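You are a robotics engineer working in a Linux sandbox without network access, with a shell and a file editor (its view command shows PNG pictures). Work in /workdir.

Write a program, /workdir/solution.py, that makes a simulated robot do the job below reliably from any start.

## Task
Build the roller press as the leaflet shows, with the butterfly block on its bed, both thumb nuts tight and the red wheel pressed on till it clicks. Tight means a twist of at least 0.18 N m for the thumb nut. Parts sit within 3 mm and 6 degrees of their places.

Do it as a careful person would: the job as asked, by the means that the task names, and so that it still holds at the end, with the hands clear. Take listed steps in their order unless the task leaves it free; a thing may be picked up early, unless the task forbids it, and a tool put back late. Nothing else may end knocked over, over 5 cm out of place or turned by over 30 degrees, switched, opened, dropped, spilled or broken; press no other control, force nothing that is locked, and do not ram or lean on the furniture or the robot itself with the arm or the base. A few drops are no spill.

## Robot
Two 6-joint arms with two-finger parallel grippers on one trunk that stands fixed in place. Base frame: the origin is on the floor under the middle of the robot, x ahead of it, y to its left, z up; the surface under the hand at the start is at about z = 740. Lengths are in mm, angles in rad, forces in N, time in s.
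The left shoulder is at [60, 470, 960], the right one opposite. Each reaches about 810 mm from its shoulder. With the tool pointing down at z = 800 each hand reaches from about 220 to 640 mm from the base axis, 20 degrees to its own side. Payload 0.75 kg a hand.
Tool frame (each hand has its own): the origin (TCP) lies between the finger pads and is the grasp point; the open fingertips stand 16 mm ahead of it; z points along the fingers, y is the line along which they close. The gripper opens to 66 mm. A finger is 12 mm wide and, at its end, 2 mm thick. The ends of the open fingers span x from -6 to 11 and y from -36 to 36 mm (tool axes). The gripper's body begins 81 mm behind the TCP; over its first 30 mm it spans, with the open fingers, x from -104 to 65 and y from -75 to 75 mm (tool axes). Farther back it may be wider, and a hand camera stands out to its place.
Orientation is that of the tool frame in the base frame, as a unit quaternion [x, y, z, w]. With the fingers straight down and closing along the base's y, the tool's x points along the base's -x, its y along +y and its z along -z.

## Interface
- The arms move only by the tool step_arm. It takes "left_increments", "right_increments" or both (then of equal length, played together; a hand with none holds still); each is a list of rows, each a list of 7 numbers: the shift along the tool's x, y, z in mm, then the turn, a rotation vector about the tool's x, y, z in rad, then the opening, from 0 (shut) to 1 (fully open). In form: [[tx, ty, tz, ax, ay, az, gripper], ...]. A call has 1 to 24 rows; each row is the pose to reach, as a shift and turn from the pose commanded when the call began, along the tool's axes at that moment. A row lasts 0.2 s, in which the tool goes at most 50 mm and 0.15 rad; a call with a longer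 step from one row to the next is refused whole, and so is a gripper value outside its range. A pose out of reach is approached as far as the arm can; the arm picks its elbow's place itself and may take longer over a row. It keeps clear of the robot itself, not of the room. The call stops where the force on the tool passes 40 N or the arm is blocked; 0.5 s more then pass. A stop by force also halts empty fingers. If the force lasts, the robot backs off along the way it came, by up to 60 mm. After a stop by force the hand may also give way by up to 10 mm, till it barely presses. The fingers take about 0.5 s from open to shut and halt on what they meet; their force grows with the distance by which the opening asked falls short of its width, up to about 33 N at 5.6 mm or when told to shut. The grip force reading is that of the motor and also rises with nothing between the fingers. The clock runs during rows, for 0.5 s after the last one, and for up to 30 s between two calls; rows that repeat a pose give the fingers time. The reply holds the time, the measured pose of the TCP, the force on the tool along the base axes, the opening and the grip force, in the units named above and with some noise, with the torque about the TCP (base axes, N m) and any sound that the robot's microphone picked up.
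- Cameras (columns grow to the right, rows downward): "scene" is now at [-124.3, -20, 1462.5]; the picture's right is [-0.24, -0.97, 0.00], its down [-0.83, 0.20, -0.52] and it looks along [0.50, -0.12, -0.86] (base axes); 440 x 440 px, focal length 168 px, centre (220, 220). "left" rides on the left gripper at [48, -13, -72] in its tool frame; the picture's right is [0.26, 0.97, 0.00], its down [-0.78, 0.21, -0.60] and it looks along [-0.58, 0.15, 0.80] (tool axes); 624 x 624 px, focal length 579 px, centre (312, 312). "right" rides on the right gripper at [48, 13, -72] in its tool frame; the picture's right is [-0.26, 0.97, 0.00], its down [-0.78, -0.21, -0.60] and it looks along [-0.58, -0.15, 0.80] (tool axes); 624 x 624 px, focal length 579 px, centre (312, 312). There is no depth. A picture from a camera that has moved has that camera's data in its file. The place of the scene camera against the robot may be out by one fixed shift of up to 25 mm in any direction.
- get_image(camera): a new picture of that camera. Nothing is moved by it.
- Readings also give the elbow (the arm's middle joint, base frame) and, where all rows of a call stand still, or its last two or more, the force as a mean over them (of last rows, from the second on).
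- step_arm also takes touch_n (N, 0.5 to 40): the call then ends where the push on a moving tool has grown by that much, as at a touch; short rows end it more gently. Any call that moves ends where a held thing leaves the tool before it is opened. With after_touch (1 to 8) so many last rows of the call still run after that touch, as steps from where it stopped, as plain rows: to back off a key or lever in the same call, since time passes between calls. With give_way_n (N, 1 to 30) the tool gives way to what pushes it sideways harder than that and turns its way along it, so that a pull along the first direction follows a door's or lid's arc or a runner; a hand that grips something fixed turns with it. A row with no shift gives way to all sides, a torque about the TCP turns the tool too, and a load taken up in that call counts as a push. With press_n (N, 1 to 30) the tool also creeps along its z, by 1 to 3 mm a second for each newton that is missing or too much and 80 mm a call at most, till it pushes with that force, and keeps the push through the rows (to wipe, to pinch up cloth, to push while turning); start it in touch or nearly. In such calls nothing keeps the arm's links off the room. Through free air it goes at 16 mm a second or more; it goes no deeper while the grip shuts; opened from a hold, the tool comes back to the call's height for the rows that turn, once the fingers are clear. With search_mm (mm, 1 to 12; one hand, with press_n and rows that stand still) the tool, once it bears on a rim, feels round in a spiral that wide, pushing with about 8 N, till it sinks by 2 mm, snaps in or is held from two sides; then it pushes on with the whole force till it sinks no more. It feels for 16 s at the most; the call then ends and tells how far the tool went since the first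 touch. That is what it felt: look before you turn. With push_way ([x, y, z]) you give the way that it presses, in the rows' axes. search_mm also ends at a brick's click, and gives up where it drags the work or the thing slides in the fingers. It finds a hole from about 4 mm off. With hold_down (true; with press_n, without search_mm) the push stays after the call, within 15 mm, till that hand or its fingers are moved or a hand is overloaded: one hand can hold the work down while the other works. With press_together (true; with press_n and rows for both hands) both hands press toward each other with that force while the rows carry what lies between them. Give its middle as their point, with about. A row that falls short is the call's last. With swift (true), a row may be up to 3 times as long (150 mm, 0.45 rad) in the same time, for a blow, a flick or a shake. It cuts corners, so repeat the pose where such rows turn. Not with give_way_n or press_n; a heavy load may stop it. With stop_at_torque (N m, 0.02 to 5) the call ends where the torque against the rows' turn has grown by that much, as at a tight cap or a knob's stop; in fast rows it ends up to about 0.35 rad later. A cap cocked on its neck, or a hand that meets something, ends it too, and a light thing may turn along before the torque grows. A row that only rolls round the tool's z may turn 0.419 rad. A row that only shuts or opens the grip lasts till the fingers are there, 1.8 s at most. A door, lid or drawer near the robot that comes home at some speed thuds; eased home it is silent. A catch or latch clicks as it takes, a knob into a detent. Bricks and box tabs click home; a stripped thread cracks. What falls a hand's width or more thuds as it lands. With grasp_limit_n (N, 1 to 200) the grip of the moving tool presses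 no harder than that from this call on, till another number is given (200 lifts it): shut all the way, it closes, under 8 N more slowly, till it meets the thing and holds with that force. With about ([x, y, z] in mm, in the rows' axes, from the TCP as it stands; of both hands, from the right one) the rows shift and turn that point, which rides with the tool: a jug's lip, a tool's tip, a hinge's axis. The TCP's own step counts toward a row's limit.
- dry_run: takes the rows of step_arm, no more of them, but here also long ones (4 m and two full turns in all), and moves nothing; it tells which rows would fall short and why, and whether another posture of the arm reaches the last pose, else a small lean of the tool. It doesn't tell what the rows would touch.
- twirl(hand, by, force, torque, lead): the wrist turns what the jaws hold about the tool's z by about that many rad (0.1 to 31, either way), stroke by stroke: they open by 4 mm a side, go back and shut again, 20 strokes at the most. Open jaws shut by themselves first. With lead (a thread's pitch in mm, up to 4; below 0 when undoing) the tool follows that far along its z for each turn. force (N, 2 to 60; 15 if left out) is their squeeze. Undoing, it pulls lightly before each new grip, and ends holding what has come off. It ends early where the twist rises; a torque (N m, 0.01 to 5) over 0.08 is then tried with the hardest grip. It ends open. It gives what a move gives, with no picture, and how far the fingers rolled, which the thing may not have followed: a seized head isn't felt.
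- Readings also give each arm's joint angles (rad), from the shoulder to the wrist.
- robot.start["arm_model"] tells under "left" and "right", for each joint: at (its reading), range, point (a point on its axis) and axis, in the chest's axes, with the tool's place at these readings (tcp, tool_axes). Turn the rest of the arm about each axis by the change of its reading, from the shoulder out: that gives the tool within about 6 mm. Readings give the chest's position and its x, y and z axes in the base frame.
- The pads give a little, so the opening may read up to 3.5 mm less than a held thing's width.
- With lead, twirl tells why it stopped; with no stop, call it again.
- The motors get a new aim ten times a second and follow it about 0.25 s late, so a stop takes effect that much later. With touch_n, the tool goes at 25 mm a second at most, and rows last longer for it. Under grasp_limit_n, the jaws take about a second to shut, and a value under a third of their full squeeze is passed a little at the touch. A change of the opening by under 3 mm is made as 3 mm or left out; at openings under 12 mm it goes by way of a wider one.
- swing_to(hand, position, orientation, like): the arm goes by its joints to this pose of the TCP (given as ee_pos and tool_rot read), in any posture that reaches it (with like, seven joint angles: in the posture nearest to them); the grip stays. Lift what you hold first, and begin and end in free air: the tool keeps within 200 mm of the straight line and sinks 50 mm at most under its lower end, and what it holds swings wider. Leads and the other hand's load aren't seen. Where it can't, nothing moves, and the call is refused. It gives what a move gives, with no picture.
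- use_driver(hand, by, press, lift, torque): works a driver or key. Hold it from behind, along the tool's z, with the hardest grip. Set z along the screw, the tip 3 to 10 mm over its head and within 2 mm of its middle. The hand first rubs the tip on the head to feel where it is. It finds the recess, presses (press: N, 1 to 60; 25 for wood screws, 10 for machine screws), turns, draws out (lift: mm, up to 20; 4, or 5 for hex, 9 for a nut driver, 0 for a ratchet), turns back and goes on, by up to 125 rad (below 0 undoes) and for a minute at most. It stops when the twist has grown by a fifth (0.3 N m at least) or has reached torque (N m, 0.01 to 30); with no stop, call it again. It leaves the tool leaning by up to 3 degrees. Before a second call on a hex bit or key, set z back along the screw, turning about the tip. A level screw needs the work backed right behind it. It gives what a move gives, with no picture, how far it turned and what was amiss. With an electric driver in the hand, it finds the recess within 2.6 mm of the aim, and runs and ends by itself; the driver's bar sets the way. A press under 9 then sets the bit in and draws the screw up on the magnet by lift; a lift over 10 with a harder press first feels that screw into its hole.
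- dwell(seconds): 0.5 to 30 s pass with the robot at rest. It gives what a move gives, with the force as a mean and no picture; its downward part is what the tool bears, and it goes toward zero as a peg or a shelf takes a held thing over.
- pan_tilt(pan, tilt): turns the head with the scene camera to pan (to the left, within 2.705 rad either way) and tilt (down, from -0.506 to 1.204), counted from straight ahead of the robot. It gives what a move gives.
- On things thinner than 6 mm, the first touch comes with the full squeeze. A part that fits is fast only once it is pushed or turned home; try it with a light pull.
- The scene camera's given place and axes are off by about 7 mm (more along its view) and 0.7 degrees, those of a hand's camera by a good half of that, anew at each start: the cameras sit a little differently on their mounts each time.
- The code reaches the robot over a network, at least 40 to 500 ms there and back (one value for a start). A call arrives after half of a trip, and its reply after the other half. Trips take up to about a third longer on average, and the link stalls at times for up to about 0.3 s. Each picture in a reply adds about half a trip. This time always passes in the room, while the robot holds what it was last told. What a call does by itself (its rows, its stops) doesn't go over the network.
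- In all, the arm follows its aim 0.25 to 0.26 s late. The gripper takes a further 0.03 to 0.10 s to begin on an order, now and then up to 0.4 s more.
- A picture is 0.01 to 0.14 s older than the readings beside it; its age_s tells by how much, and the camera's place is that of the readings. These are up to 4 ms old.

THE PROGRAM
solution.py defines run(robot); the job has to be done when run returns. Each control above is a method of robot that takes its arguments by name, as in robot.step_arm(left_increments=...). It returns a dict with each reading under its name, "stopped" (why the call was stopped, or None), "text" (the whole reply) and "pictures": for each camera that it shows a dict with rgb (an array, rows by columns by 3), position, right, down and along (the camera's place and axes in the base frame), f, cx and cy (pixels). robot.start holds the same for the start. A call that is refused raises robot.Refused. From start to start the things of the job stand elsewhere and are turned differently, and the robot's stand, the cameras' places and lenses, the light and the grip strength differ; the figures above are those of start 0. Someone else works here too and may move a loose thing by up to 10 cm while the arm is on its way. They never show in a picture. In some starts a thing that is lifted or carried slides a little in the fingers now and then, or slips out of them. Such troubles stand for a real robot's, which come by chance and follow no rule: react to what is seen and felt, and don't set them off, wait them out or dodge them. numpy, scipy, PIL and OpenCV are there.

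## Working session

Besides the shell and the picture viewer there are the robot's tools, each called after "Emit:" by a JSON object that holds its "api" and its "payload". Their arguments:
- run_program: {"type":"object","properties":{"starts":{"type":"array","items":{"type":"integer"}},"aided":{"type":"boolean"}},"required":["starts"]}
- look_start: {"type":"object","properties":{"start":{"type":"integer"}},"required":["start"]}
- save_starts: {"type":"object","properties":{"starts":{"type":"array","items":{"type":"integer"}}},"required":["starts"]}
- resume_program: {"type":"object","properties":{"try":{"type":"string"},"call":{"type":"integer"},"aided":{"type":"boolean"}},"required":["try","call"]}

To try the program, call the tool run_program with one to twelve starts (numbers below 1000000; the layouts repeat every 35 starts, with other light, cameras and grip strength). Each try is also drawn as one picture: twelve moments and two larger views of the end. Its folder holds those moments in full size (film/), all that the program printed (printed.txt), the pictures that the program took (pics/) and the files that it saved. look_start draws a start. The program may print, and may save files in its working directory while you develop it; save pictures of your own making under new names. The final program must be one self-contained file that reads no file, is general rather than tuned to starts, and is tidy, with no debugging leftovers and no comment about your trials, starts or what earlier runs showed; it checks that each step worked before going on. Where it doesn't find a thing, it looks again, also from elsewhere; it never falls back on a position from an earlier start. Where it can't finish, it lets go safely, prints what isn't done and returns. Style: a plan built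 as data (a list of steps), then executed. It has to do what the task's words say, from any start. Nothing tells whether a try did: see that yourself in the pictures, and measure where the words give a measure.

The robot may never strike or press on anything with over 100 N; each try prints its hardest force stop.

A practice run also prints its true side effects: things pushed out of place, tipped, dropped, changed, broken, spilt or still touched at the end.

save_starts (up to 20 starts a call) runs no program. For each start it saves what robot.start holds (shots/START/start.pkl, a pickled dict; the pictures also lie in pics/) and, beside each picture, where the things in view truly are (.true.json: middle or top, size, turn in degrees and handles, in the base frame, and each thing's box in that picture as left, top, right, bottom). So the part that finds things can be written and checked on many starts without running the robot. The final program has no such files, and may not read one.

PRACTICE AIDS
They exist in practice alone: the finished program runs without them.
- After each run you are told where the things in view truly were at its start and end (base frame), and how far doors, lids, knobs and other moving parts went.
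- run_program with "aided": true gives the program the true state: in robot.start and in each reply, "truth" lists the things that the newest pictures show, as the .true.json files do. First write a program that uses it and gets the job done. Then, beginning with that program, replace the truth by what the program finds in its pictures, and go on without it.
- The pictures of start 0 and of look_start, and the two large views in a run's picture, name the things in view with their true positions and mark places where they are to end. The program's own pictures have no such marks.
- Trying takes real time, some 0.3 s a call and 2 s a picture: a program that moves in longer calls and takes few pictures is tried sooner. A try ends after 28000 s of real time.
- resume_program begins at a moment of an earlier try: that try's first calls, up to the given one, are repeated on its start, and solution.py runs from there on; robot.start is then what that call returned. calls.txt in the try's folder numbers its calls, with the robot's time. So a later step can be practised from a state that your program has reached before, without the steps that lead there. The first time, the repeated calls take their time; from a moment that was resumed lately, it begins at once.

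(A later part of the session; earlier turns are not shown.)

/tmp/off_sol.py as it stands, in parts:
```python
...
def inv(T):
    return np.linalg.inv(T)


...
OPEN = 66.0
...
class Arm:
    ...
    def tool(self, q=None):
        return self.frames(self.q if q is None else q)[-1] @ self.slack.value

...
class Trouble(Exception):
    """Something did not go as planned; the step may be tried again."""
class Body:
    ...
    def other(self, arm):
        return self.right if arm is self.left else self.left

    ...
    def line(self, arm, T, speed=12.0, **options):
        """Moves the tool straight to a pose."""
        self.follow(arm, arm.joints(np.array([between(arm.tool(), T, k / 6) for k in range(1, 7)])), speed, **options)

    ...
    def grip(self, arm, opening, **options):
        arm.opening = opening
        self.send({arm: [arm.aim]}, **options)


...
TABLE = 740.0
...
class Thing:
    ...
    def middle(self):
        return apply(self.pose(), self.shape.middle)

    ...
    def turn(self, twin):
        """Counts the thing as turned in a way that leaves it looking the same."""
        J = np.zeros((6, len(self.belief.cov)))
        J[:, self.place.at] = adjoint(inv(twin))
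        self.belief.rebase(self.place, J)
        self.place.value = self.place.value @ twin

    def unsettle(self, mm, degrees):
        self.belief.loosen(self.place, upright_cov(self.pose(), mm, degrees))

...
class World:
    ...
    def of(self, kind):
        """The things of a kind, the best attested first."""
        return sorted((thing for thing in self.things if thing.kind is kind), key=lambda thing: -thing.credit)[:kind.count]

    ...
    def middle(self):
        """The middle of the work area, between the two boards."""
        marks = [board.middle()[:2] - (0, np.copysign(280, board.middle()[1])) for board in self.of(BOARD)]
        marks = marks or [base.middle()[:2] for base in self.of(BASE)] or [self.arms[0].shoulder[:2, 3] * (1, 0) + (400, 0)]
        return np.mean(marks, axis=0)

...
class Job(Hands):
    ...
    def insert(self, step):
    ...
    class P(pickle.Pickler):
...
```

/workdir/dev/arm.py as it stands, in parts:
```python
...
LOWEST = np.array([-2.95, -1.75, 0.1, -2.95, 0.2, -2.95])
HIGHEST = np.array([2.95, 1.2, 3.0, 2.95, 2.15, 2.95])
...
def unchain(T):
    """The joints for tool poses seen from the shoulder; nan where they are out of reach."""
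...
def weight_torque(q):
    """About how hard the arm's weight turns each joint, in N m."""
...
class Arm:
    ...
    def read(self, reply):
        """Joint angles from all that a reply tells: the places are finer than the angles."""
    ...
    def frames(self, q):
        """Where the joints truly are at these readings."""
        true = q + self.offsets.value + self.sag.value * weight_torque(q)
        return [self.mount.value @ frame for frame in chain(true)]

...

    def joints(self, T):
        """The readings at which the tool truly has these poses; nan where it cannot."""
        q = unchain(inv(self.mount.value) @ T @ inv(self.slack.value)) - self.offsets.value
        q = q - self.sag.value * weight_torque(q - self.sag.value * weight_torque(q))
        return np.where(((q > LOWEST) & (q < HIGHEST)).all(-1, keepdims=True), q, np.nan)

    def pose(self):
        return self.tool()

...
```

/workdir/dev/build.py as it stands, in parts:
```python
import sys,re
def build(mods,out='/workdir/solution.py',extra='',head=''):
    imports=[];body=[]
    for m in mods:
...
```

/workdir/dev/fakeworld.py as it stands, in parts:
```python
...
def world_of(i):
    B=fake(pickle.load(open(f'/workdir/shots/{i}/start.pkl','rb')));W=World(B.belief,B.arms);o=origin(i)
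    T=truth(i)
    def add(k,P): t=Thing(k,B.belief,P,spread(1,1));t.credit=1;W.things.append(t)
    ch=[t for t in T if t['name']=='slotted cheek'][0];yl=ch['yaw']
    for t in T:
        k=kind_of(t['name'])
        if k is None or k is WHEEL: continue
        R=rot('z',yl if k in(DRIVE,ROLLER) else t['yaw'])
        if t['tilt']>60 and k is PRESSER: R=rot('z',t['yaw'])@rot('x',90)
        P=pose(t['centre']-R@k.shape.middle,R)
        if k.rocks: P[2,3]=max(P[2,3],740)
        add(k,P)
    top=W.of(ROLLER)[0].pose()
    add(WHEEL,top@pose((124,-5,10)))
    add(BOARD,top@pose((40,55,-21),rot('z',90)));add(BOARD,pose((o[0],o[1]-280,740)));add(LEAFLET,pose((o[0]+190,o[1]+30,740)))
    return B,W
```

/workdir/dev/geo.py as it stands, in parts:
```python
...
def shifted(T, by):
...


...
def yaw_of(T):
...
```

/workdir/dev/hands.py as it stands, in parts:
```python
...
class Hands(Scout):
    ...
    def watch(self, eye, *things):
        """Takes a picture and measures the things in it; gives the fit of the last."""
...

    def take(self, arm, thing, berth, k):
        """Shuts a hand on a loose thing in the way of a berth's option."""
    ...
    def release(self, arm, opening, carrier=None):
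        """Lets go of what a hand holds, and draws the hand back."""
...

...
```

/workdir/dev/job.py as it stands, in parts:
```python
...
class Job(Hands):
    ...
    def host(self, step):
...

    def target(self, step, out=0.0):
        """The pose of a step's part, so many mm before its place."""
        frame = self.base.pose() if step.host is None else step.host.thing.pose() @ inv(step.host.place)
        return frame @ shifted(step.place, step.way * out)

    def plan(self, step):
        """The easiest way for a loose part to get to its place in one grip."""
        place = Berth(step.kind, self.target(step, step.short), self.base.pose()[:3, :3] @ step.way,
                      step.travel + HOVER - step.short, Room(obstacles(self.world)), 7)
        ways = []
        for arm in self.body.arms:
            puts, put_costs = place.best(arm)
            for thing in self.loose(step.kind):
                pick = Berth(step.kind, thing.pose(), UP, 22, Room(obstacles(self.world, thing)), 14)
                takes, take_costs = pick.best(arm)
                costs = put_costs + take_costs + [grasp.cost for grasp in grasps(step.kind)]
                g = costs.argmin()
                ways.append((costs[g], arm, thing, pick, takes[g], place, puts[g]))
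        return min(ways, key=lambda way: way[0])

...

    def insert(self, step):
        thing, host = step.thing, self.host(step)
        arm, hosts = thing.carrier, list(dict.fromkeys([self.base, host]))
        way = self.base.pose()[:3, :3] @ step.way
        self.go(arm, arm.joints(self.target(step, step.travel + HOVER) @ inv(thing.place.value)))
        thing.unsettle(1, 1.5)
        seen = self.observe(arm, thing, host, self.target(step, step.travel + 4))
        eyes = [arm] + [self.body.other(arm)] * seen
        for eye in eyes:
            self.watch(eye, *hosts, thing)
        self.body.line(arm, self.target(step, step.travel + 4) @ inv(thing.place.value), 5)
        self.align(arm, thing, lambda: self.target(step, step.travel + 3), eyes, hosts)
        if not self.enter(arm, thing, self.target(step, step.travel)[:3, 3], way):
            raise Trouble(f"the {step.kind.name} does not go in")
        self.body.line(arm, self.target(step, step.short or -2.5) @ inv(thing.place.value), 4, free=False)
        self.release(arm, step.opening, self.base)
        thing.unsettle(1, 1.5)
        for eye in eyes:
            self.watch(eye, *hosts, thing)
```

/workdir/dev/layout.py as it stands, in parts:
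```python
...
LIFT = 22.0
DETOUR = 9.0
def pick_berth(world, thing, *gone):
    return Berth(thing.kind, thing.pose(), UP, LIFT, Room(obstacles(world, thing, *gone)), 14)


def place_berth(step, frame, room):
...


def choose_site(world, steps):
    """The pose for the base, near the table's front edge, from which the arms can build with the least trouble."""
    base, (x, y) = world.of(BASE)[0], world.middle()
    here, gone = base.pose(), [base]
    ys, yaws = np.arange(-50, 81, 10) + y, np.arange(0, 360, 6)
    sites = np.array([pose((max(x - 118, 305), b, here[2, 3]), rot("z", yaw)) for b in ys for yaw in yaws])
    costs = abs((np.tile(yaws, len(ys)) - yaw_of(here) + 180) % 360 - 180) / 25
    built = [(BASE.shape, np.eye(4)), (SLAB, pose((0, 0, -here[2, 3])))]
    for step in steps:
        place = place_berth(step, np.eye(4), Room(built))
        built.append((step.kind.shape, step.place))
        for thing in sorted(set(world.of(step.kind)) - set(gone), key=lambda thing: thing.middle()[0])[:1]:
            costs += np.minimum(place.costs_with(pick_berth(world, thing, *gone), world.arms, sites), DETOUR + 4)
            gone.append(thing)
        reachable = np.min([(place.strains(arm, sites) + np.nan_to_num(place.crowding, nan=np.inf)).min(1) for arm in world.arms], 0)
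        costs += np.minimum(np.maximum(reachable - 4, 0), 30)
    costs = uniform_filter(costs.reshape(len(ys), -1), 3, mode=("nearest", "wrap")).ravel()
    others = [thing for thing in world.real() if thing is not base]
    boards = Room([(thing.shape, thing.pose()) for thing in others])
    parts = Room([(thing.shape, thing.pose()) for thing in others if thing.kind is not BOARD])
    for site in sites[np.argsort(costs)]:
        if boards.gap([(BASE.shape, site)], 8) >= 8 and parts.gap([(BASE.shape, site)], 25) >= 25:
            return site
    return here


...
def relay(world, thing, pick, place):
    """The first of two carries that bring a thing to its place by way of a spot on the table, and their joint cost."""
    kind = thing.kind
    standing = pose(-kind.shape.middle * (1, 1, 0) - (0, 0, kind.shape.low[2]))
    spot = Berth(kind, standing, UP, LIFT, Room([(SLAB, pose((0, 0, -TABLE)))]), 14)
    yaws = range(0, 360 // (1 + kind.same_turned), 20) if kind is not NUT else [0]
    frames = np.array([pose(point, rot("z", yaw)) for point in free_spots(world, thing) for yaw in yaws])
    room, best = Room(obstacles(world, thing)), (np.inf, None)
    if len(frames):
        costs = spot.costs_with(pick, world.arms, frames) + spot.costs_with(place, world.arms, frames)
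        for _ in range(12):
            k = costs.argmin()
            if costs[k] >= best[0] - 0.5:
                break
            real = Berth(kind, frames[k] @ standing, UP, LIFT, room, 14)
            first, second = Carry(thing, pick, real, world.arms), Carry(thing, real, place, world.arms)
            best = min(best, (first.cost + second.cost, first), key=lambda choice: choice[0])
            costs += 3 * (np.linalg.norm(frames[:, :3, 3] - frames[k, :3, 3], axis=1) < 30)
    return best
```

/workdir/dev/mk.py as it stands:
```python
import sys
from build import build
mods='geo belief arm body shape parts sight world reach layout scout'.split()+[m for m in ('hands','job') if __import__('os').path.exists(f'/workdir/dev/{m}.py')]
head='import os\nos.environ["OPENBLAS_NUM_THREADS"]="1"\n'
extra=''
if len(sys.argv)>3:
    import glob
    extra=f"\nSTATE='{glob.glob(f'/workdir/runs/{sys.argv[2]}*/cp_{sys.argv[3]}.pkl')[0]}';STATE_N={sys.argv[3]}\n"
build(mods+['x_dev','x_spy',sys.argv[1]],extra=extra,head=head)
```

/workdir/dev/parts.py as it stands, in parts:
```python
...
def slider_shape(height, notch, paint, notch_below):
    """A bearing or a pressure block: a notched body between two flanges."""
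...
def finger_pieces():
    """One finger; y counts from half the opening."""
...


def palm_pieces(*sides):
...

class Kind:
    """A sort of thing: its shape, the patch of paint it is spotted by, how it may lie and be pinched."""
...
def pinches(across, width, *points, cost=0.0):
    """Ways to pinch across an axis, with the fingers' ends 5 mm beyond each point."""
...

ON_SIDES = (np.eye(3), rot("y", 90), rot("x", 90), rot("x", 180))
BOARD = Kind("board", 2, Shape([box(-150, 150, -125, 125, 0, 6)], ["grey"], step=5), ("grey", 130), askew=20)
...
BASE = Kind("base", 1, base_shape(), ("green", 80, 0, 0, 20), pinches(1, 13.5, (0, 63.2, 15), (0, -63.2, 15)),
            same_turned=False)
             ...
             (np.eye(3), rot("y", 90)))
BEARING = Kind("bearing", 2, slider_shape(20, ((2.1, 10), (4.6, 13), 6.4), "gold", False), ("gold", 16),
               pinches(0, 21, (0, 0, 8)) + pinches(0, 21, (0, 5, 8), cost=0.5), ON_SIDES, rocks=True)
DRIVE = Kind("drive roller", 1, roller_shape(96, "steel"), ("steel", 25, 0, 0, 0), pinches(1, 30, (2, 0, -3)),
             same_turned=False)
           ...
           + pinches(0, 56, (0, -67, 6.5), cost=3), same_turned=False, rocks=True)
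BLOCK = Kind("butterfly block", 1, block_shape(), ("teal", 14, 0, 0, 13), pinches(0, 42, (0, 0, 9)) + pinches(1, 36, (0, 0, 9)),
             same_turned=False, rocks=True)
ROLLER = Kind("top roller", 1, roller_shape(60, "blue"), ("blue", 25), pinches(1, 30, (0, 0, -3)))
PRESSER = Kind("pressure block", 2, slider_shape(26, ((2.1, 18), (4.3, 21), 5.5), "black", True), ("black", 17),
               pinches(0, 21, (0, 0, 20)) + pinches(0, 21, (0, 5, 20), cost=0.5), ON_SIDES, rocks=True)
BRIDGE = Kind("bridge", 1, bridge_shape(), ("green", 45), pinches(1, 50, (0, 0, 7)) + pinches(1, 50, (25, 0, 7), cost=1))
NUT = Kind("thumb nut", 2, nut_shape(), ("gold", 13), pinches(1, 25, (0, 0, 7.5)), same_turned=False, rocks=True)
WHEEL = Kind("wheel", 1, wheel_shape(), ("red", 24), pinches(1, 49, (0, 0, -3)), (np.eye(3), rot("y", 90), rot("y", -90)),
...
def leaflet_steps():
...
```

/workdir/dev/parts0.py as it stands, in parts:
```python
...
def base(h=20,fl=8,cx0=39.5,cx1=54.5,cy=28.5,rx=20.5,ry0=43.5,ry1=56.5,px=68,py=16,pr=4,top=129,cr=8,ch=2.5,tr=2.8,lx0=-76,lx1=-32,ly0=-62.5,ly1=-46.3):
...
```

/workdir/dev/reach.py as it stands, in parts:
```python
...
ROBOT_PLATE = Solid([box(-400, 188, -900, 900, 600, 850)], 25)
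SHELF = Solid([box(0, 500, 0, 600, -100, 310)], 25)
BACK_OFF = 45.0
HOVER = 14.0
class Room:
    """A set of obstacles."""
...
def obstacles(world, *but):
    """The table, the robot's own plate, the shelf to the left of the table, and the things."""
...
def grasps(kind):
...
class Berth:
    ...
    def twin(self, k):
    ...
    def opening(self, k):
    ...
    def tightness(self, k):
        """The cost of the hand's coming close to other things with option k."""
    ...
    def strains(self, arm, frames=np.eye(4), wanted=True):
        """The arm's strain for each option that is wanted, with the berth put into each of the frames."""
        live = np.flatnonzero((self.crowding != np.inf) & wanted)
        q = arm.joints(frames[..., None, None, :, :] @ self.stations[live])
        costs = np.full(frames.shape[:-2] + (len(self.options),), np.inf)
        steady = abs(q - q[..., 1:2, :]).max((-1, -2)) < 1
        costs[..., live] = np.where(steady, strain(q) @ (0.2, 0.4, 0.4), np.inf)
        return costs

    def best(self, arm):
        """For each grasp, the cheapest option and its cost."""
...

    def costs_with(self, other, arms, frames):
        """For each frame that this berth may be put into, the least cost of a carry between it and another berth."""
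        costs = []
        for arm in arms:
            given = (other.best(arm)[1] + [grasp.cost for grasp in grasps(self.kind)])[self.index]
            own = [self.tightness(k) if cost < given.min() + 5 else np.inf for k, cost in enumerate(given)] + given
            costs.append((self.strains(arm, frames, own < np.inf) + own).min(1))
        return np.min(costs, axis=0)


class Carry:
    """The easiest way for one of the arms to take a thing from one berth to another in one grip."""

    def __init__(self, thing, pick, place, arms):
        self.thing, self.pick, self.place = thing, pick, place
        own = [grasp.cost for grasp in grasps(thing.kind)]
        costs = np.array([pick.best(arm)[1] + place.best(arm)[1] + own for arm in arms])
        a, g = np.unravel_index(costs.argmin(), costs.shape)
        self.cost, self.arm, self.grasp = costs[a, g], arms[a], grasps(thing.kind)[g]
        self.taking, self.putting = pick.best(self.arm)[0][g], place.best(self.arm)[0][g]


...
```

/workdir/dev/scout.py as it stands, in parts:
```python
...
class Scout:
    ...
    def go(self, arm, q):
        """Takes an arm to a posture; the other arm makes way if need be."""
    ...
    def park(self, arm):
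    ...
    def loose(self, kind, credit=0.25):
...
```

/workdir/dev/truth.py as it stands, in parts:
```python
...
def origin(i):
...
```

View /tmp/a.png

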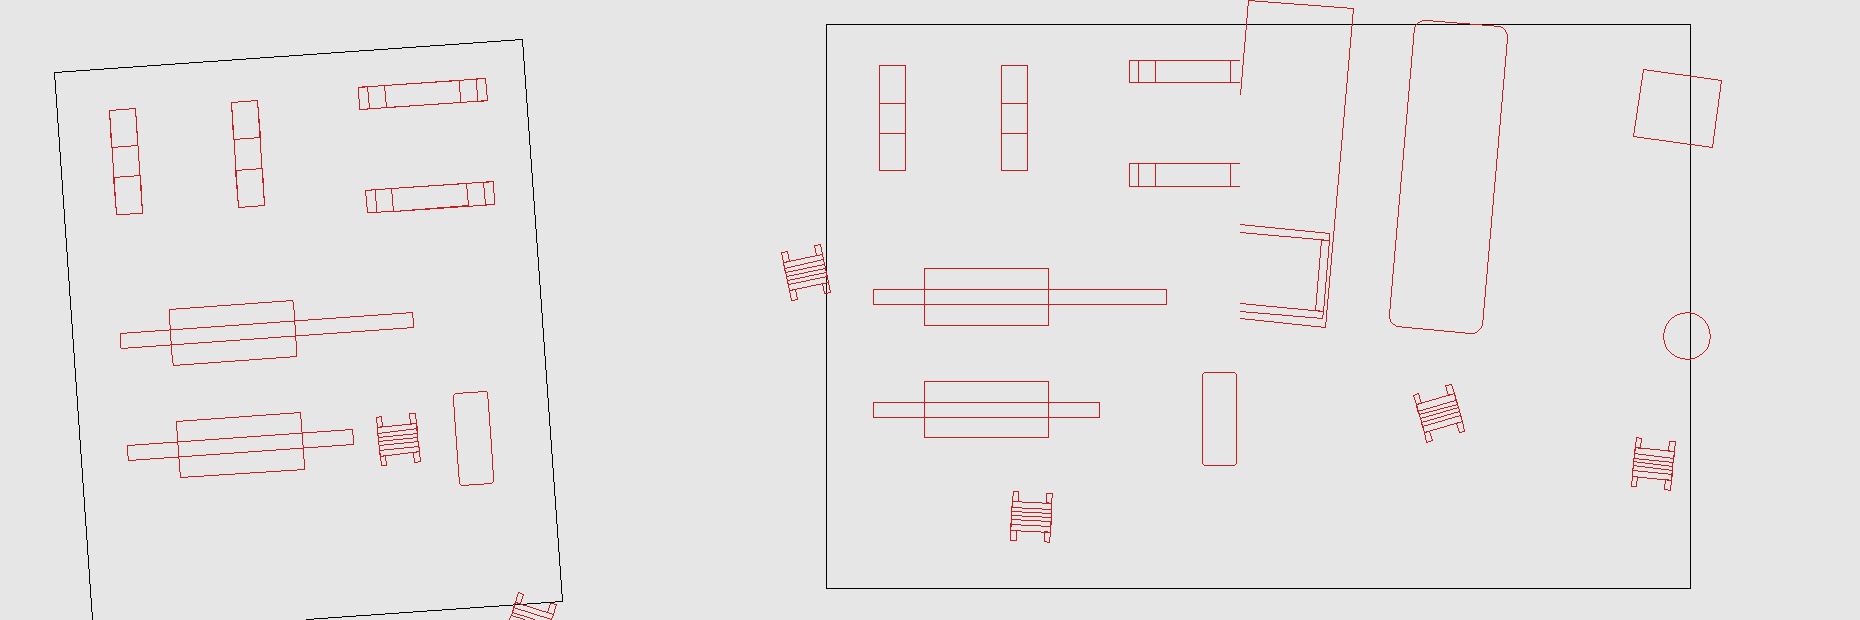

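```bash
cd /workdir/dev && python3 - <<'E'
s=open('parts.py').read()
a=s.index('BEARING = Kind');b=s.index('DRIVE = Kind')
s=s[:a]+'''BEARING = Kind("bearing", 2, slider_shape(20, ((2.1, 10), (4.6, 13), 6.4), "gold", False), ("gold", 16),
               slider_pinches(8, 14), ON_SIDES, rocks=True)
'''+s[b:]
a=s.index('PRESSER = Kind');b=s.index('BRIDGE = Kind')
s=s[:a]+'''PRESSER = Kind("pressure block", 2, slider_shape(26, ((2.1, 18), (4.3, 21), 5.5), "black", True), ("black", 17),
               slider_pinches(20, 14), ON_SIDES, rocks=True)
'''+s[b:]
s=s.replace('''ON_SIDES = (''','''def slider_pinches(height, other):
    return (pinches(0, 21, (0, 0, height)) + pinches(0, 21, (0, 5, height), (0, 0, other), cost=0.7)
            + pinches(1, 26, (9, 0, 14), cost=2))


ON_SIDES = (''')
s=s.replace("pinches(1, 25, (0, 0, 7.5)), same","pinches(1, 25, (0, 0, 8)) + pinches(1, 25, (0, 0, 11), cost=1.5), same")
s=s.replace("pinches(0, 42, (0, 0, 9)) + pinches(1, 36, (0, 0, 9)),","pinches(0, 42, (0, 0, 10)) + pinches(1, 36, (0, 0, 10)),")
open('parts.py','w').write(s)
s=open('arm.py').read()
a=s.index('    def joints(self, T)');b=s.index('    def pose(self)')
s=s[:a]+'''    def joints(self, T, rough=False):
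        """The readings at which the tool truly has these poses; nan where it cannot."""
        q = unchain(inv(self.mount.value) @ T @ inv(self.slack.value)) - self.offsets.value
        if not rough:
            q = q - self.sag.value * weight_torque(q - self.sag.value * weight_torque(q))
        return np.where(((q > LOWEST) & (q < HIGHEST)).all(-1, keepdims=True), q, np.nan)

'''+s[b:]
open('arm.py','w').write(s)
s=open('reach.py').read()
s=s.replace('''        q = arm.joints(frames[..., None, None, :, :] @ self.stations[live])
''','''        tools = frames[..., None, None, :, :] @ self.stations[live]
        q = arm.joints(tools, rough=True)
''').replace('''        steady = abs(q - q[..., 1:2, :]).max((-1, -2)) < 1
''','''        x, z = np.moveaxis(tools[..., 1, [0, 2], :] @ HAND_OUTLINE.T, -2, 0)
        steady = (abs(q - q[..., 1:2, :]).max((-1, -2)) < 1) & ((x > ROBOT_PLATE.high[0]) | (z > ROBOT_PLATE.high[2])).all(-1)
''').replace("BACK_OFF = 45.0","HAND_OUTLINE = np.insert(np.vstack([*finger_pieces(), *palm_pieces(-1, 1)]), 3, 1, axis=1)\nBACK_OFF = 45.0")
a=s.index('    def costs_with');b=s.index('class Carry')
s=s[:a]+'''    def costs_in(self, arms, frames, given):
        """The least cost in each of the frames, over the arms and over the grasps that have a cost given."""
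        costs = []
        for arm, prior in zip(arms, given):
            prior = (prior + np.array([grasp.cost for grasp in grasps(self.kind)]))[self.index]
            own = [self.tightness(k) if cost < prior.min() + 4 else np.inf for k, cost in enumerate(prior)] + prior
            costs.append((self.strains(arm, frames, own < own.min() + 4) + own).min(1))
        return np.min(costs, axis=0)

    def costs(self, arms):
        return [self.best(arm)[1] for arm in arms]


'''+s[b:]
s=s.replace("costs = np.array([pick.best(arm)[1] + place.best(arm)[1] + own for arm in arms])","costs = np.add(pick.costs(arms), place.costs(arms)) + own")
open('reach.py','w').write(s)
s=open('layout.py').read()
s=s.replace("*gone)), 14)","*gone)), 10)").replace("0, -TABLE)))]), 14)","0, -TABLE)))]), 10)").replace("LIFT, room, 14)","LIFT, room, 10)")
s=s.replace("np.arange(-50, 81, 10) + y, np.arange(0, 360, 6)","np.arange(-45, 76, 12) + y, np.arange(0, 360, 9)")
a=s.index("        for thing in sorted(set(");b=s.index("    costs = uniform_filter")
s=s[:a]+'''        things = sorted(set(world.of(step.kind)) - set(gone), key=lambda thing: thing.middle()[0])[:1]
        detour = place.costs_in(world.arms, sites, (0, 0)) + DETOUR
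        direct = [place.costs_in(world.arms, sites, pick_berth(world, thing, *gone).costs(world.arms)) for thing in things]
        costs += np.min([detour, *direct], axis=0, initial=80)
        gone += things
'''+s[b:]
s=s.replace("costs = spot.costs_with(pick, world.arms, frames) + spot.costs_with(place, world.arms, frames)","costs = sum(spot.costs_in(world.arms, frames, berth.costs(world.arms)) for berth in (pick, place))")
s=s.replace("best = Room(obstacles(world, thing)), (np.inf, None)","best = Room(obstacles(world, thing)), (np.inf, None)")
s+='''

def next_carry(world, things, place):
    """The carry with which one of the things is best begun on its way to a place; None if there is none."""
    direct = [Carry(thing, pick_berth(world, thing), place, world.arms) for thing in things]
    choices = [(carry.cost, carry) for carry in direct]
    if min(cost for cost, _ in choices) > DETOUR:
        relays = [relay(world, carry.thing, carry.pick, place) for carry in direct]
        choices += [(cost + DETOUR - 3, carry) for cost, carry in relays]
    cost, carry = min(choices, key=lambda choice: choice[0])
    return carry if cost < np.inf else None
'''
open('layout.py','w').write(s)
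s=open('fakeworld.py').read()
s=s.replace("        if k.rocks: P[2,3]=max(P[2,3],740)\n","        if k.rocks: P[2,3]=max(P[2,3],740)+(3 if 4<t['tilt']<60 else 0)\n")
open('fakeworld.py','w').write(s)
E
cat > feas.py <<'E'
from fakeworld import *
import sys
for i in map(int,sys.argv[1:]):
    t0=time.time();B,W=world_of(i);o=origin(i);steps=leaflet_steps();base=W.of(BASE)[0];base.place.value[2,3]=742;y0=yaw_of(base.pose())
    site=choose_site(W,steps);t1=time.time();base.place.value=site;out=[]
    done=[]
    for s in steps:
        place=place_berth(s,site,Room(obstacles(W)))
        L=[t for t in W.of(s.kind) if t not in done]
        if not L: out.append('?');continue
        c=next_carry(W,L,place);tag=''
        if c is not None and c.place is not place:
            tag=f'{c.arm.name[0]}{c.cost:.0f}>';c.thing.place.value=c.place.T;c=next_carry(W,[c.thing],place)
        tag+='NONE' if c is None else f'{c.arm.name[0]}{c.cost:.0f}'+('' if c.place is place else '>>')
        t=c.thing if c else L[0];t.place.value=site@s.place;done.append(t);out.append(tag)
    print(i,o,site[:2,3].round(),round(y0),round(yaw_of(site)),' '.join(out),f'{t1-t0:.0f}s {time.time()-t1:.0f}s',flush=True)
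E
(python3 feas.py $(seq 0 2 34) > /tmp/f0.txt &  python3 feas.py $(seq 1 2 34) > /tmp/f1.txt; wait); sort -n /tmp/f0.txt /tmp/f1.txt
```

```text
0 [ 502 -100] [384. -61.] 179 153 l0 l1 l2 l1>r2 l0 NONE l5 r3 r2 l0 r2 r2 r0 r1 r2 l0 9s 8s
1 [ 402 -100] [305. -49.] 110 81 l0 l0 l4 l3 l0 l0 l1 r3 r5 l0 r2 r2 r0 r2 r2 l2 9s 5s
2 [452 -50] [334. -23.] 178 99 l0 l0 l2 l4 l2 l1 l2 r3 r4>r2 l0 r2 r2 r0 r2 r1 l0 8s 5s
3 [402 -50] [305. -27.] 131 90 l0 l0 l3 l1>l2 l2 l0 l1 r3 r1 l0 r2 r2 r0 r2 r2 l0 8s 5s
4 [452 -50] [334.   1.] -39 -81 l0 l0 l2 l4 l1 l0 l2 r3 r1 l0 r2 r3 r0 r2 ? l1>r0 9s 7s
5 [ 452 -100] [334. -37.] -16 -9 l0 l0 r6 l4 l0 l1 l4>r0 r3 r4 l0 r2 r2 r0 r2 r2 l1>r1 9s 10s
6 [452 -50] [334. -26.] 178 162 l0 l0 l2 l3>r3 l0 l1 l1 r4 r2 l0 r2 r2 r0 r2 r2 NONE 9s 10s
7 [452 -50] [331. -30.] -166 171 l0 l0 l2 r7 l0 l2 l1 r4 r2 l0 r2 r6 r0 r2 r2 NONE 9s 7s
8 [552 -50] [431. -85.] 157 153 l2 l2>r0 l3 l2>r2 NONE l2>r4 l5>r4 r4 r2 l3 r2 r3 r0 r2 ? l0 9s 7s
9 [452 -50] [334. -23.] 147 99 l0 l0 l2 l5 l2 l1 l2 r4 r1 l0 r2 r2 r0 r2 r2 l0 9s 5s
10 [452 -50] [335.  -8.] -178 -90 l0 l0 l2 l2 l2 l1 l2 r3 r2 l0 r2 r3 r0 r2 ? l0>r0 9s 6s
11 [452 -50] [334. -29.] 112 90 l0 l0 l2 l3 l1 l0 l1 r3 r1 l0 r2 r2 r0 r3 r2 l0 9s 5s
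12 [452 -50] [334.  -8.] 29 -90 l0 l0 l2 l2 l2 l1 l1 r3 r2 l0 r2 r3 r0 r2 ? l0>r0 8s 7s
13 [452 -50] [334. -11.] 67 90 l0 l0 l2 l2 l1 l0 l2 r3 r2 l0 r3 r2 r0 ? ? l0 8s 4s
14 [ 452 -100] [335. -58.] 83 81 l0 l1 l1>r2 l2>r3 l0 l1 l2>r1 r3 r1 l0 r2 r2 r0 ? ? l0 9s 10s
15 [ 452 -100] [334. -61.] -130 144 l0 l1 l2 ? l0 l2 l5 r3 r1>r2 l0 r2 r2 r0 r2 ? NONE 9s 6s
16 [ 452 -100] [334. -63.] 126 72 l0 l1 r3 l2 l0 l0 l1>r1 r3 r1 l0 r2 r2 r0 r2 r2 l0 9s 6s
17 [452 -50] [334. -23.] 66 90 l0 l0 l2 l2 l1 l0 l2 r3 r3 l0 r2 r2 r0 r3 r2 l0 10s 5s
18 [452 -50] [334. -23.] -139 -90 l0 l0 l2 l2 l2 l1 l2 r3 r2 l0 r2 r2 r0 r2 r3 l0>r1 8s 7s
19 [452 -50] [335. -24.] 48 -9 l0 l0 r5 l2 l0 l0 l2 r3 r3 l0 r2 r2 r0 r2 r2 l2>r0 9s 7s
20 [ 402 -150] [ 305. -111.] -158 -36 l2 l0 l1>r3 l2 l1 l1 l1>r0 r3 r1 l0 r2 r2 r0 r2 r2 r0 10s 10s
21 [452 -50] [334. -14.] -34 90 l0 l0 l2 l2 l1 l0 l1 r4 r1 l0 r3 r2 r0 ? ? l0 8s 5s
22 [452 -50] [334. -23.] -135 -90 l0 l0 l2 l2 l2 l1 l2 r3 r1 l0 r2 r2 r0 r2 r4 l0>r1 9s 7s
23 [452 -50] [334.   1.] -25 -81 l0 l0 l2 l2 l1 l0 l2 r4 r1 l0 r2 r3 r0 r2 ? l1>r0 9s 7s
24 [452 -50] [334. -23.] 57 90 l0 l0 l2 l2 l1 l0 l2 r3 r1 l0 r2 r2 r0 r3 r2 l0 9s 5s
25 [452 -50] [331. -22.] 77 90 l0 l0 l2 l2 l1 l0 l1 r3 r1 l0 r2 r2 r0 r3 r2 l0 9s 5s
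26 [ 402 -100] [305. -49.] 164 81 l0 l0 l4 l3 l0 l0 l1 r3 r1 l0 r2 r2 r0 ? ? l1 8s 4s
27 [452 -50] [334. -23.] 142 99 l0 l0 l2 l4 l2 l1 l2 r4 r1 l0 r2 r2 r0 r2 r2 l0 9s 5s
28 [452 -50] [331. -11.] -42 -90 l0 l0 l2 l2 l2 l1 l1 r3 r2 l0 r2 r3 r0 r2 ? l0>r1 9s 6s
29 [452 -50] [334. -35.] 79 99 l0 l0 l2 ? l3 l1 l2 r3 r1 l0 r2 r2 r0 r2 r2 l0 9s 4s
30 [ 452 -150] [ 330. -121.] 110 0 l7 l2 r1>r2 l2 l0 l3 l2>r1 r3 r1 l3 r2 r7 r0 r2 r2 r0 9s 10s
31 [402 -50] [305. -23.] 115 90 l0 l0 l2 l2 l2 l0 l1 r3 r2 l0 r2 r2 r0 r2 ? l0 9s 5s
32 [452 -50] [341. -37.] -105 99 l0 l0 l2 l9 l3 l1 l3 r3 r1 l0 r2 r2 r0 r2 r2 l0 8s 5s
33 [452 -50] [328. -21.] -136 162 l0 l0 l2 r4 l0 l1 l1 r4 r3 l0 r2 r2 r0 r2 r2 NONE 9s 7s
34 [452 -50] [334. -47.] 67 90 l0 l0 l4 l4 l1 l0 l2 r3 r1 l0 r2 r2 r0 r2 r2 l0 9s 5s
```

```bash
cd /workdir/dev && python3 - <<'E'
s=open('reach.py').read()
s=s.replace("x, z = np.moveaxis(tools[..., 1, [0, 2], :] @ HAND_OUTLINE.T, -2, 0)","x, z = np.moveaxis(tools[..., 1:, [0, 2], :] @ HAND_OUTLINE.T, -2, 0)").replace("(z > ROBOT_PLATE.high[2])).all(-1)","(z > ROBOT_PLATE.high[2])).all((-1, -2))")
open('reach.py','w').write(s)
s=open('layout.py').read()
s=s.replace("np.arange(-45, 76, 12) + y, np.arange(0, 360, 9)","np.arange(-45, 86, 10) + y, np.add.outer((90, -90), np.arange(-28, 29, 7)).ravel()")
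s=s.replace('''costs.reshape(len(ys), -1), 3, mode=("nearest", "wrap"))''','''costs.reshape(len(ys), 2, -1), (3, 1, 3), mode="nearest")''')
open('layout.py','w').write(s)
E
(python3 feas.py 0 2 6 8 14 20 30 32 > /tmp/f0.txt &  python3 feas.py 1 3 5 7 15 19 33 4 > /tmp/f1.txt; wait); sort -n /tmp/f0.txt /tmp/f1.txt
```

```text
0 [ 502 -100] [384. -65.] 179 -118 l2 l1 l2 l1>r4 l0 l3>r4 l6 r3 r1 l2 r2 r2 r0 r1 NONE l0>r2 7s 12s
1 [ 402 -100] [305. -45.] 110 83 l0 l0 l3 l2 l1 l0 l1 r3 r6 l0 r2 r2 r0 r2 r2 l2 8s 5s
2 [452 -50] [334. -25.] 178 90 l0 l0 l2 l2 l1 l0 l2 r3 r4>r2 l0 r2 r2 r0 r3 r1 l0 8s 5s
3 [402 -50] [305. -17.] 131 97 l0 l0 l2 l1>l2 l1 l1 l0 r3 r1 l0 r2 r2 r0 r2 r2 l0 8s 6s
4 [452 -50] [334.  -5.] -39 -90 l0 l0 l2 l4 l2 l1 l2 r3 r1 l0 r2 r4 r0 r2 ? l0>r0 8s 7s
5 [ 452 -100] [334. -45.] -16 -83 l0 l0 r6 l3 l2 l1 l2>r0 r3 r4 l0 r2 r2 r0 r2 r2 l0>r1 8s 9s
6 [452 -50] [334. -36.] 178 97 l0 l0 l2 l2>r2 l2 l1 l1 r3 r2 l0 r2 r2 r0 r2 r2 l0 8s 7s
7 [452 -50] [331. -30.] -166 97 l0 l0 l2 l4 l2 l1 l1 r3 r1 l0 r2 r6 r0 r2 r2 l0 7s 4s
8 [552 -50] [431. -15.] 157 118 l3 l2>l1 l3 l2>r7 NONE l2>l2 l5>l2 r9 r5 l0 r5 r2 r1 NONE ? l0 7s 8s
14 [ 452 -100] [335. -62.] 83 83 l0 l1 l1>r2 l2>r2 l0 l1 l2>r1 r3 r1 l0 r2 r2 r0 ? ? l0 8s 10s
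15 [ 452 -100] [334. -45.] -130 -83 l0 l0 r4 ? l2 l1 l2>r0 r3 r1>r2 l0 r2 r2 r0 r2 ? l0>r1 8s 9s
19 [452 -50] [335. -14.] 48 -62 l0 l0 r5 l2 l0 l0 l3 r3 r3 l0 r2 r2 r0 r1 r2 l2>r0 9s 9s
20 [ 402 -150] [305. -95.] -158 -97 l1 l0 l1>r2 l1>r2 l3 l0>r0 l3 r3 r1 l0 r2 r2 r0 r2 r2 r3 9s 16s
30 [ 452 -150] [ 330. -133.] 110 76 l1 l0>r0 l1>r2 l1>r2 l6>r2 l4 l3>r0 r3 r1 l2 r2 r7 r0 r2 r2 l0 8s 15s
32 [452 -50] [341. -35.] -105 97 l0 l0 l2 l6 l2 l1 l3 r3 r1 l0 r2 r2 r0 r2 r2 l0 9s 6s
33 [452 -50] [328. -33.] -136 97 l0 l0 l2 r3 l2 l1 l1 r3 r2 l0 r2 r2 r0 r2 r2 l0 8s 5s
```

```bash
cd /workdir/dev && python3 - <<'E'
s=open('layout.py').read()
s=s.replace("np.arange(-45, 86, 10) + y, np.add.outer((90, -90), np.arange(-28, 29, 7)).ravel()","np.arange(-45, 86, 10) + y, np.arange(0, 360, 9)")
s=s.replace('''costs.reshape(len(ys), 2, -1), (3, 1, 3), mode="nearest")''','''costs.reshape(len(ys), -1), 3, mode=("nearest", "wrap"))''').replace("x - 118, 305","x - 140, 305")
s=s.replace("% 360 - 180) / 25\n","% 360 - 180) / 25 + 8 * sites[:, 0, 0] ** 2\n")
open('layout.py','w').write(s)
s=open('job.py').read()
a=s.index('    def plan(self')
s=s[:a]+'''    def frame(self, step):
        """The base's pose as the part that guides a step has it."""
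        return self.base.pose() if step.host is None else step.host.thing.pose() @ inv(step.host.place)

    def lift(self, carry):
        arm, thing = carry.arm, carry.thing
        self.park(self.body.other(arm))
        self.take(arm, thing, carry.pick, carry.taking)
        self.body.line(arm, shifted(arm.tool(), (0, 0, LIFT)), 6, free=False)
        thing.unsettle(1, 1.5)
        self.watch(arm, thing)
        thing.turn(inv(carry.place.twin(carry.putting)))

    def set_down(self, carry):
        arm, thing = carry.arm, carry.thing
        over = lambda up: shifted(carry.place.T, (0, 0, up)) @ inv(thing.place.value)
        self.go(arm, arm.joints(over(LIFT)))
        thing.unsettle(1, 1.5)
        self.watch(arm, thing)
        self.body.line(arm, over(-5), 3, free=False)
        self.release(arm, carry.place.opening(carry.putting))
        thing.unsettle(2, 3)
        self.body.grip(arm, OPEN)
        self.watch(arm, thing)

    def fetch(self, step):
        things = self.loose(step.kind)
        for _ in range(3):
            place = place_berth(step, self.frame(step), Room(obstacles(self.world)))
            carry = next_carry(self.world, things, place)
            if carry is None:
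                raise Trouble(f"no way to grip the {step.kind.name}")
            self.lift(carry)
            if carry.place is place:
                step.thing, step.opening = carry.thing, place.opening(carry.putting)
                return
            self.set_down(carry)
            things = [carry.thing]

'''+s[s.index('    def insert(self'):]
s=s.replace('''        frame = self.base.pose() if step.host is None else step.host.thing.pose() @ inv(step.host.place)
        return frame @ shifted''','''        return self.frame(step) @ shifted''')
open('job.py','w').write(s)
E
python3 mk.py x_try 019 214; python3 feas.py 0 8
```

```text
0 [ 502 -100] [362. -55.] 179 153 l0 l1 l2 l1>r3 l0 l3>r1 l6 r4 r2 l0 r2 r2 r0 r1 r2 l2 11s 7s
8 [552 -50] [409. -85.] 157 162 l2 l2>r0 l2 l2>r2 l1 l2>r2 l6 r4 r2 l2 r2 r2 r0 r2 ? l0 10s 7s
```

Emit:
{"api": "resume_program", "payload": {"try": "019_start1", "call": 214}}

```text
start 1: the program ran to its end; ended at 761 s after 242 calls; force stops 0; side effects: press rest1 is still touched; picture: runs/021_start1/film.png
truly, at the start (base frame, mm): press base middle [412.0, -84.0, 805.0], turned 110.0 degrees; slotted cheek middle [502.0, 270.0, 796.0], turned -90.0 degrees; brass bearing middle [281.0, 256.0, 756.0], turned -54.0 degrees; pressure block middle [435.0, -220.0, 753.0], turned -168.0 degrees; bed rest middle [527.0, 110.0, 777.0], turned -90.0 degrees; slotted cheek middle [502.0, 205.0, 796.0], turned -90.0 degrees; brass bearing middle [307.0, 314.0, 754.0], turned -137.0 degrees; pressure block middle [316.0, -364.0, 759.0], turned -62.0 degrees; bed rest middle [472.0, 110.0, 777.0], turned -90.0 degrees; drive roller middle [407.0, 202.0, 761.0], turned 180.0 degrees; top roller middle [347.0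, 220.0, 761.0], turned -179.0 degrees; press bed middle [447.0, -295.0, 759.0], turned -90.0 degrees; butterfly printing block middle [709.0, -435.0, 747.0], turned 161.0 degrees; press bridge middle [447.0, -382.0, 758.0], turned 0.0 degrees; thumb nut middle [311.0, -316.0, 753.0], turned -121.0 degrees; thumb nut middle [303.0, -443.0, 753.0], turned -87.0 degrees
truly, at the end (base frame, mm): press base middle [336.0, -69.0, 805.0], turned 87.0 degrees; slotted cheek middle [334.0, -116.0, 800.0], turned 86.0 degrees; bed rest middle [387.0, -75.0, 793.0], turned -94.0 degrees; slotted cheek middle [340.0, -22.0, 800.0], turned 86.0 degrees; brass bearing middle [334.0, -115.0, 786.0], turned -93.0 degrees; pressure block middle [316.0, -364.0, 759.0], turned -62.0 degrees; bed rest middle [286.0, -66.0, 781.0], turned 86.0 degrees; drive roller middle [337.0, -51.0, 790.0], turned -3.0 degrees; top roller middle [347.0, 220.0, 761.0], turned -180.0 degrees; press bed middle [447.0, -295.0, 759.0], turned -90.0 degrees; press bridge middle [447.0, -382.0, 758.0], turned 0.0 degrees; thumb nut middle [311.0, -316.0, 753.0], turned -121.0 degrees; thumb nut middle [303.0, -443.0, 753.0], turned -87.0 degrees; hand wheel middle [342.0, 96.0, 771.0], turned 178.0 degrees; fittings board middle [402.0, -380.0, 746.0], turned -90.0 degrees; roller board middle [402.0, 180.0, 747.0], turned -90.0 degrees
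Traceback (most recent call last):
  File "solution.py", line 1909, in run
    S.insert(st); checkpoint('inserted')
    ~~~~~~~~^^^^
  File "solution.py", line 1801, in insert
    raise Trouble(f"the {step.kind.name} does not go in")
<run_path>.Trouble: the bed rest does not go in
```

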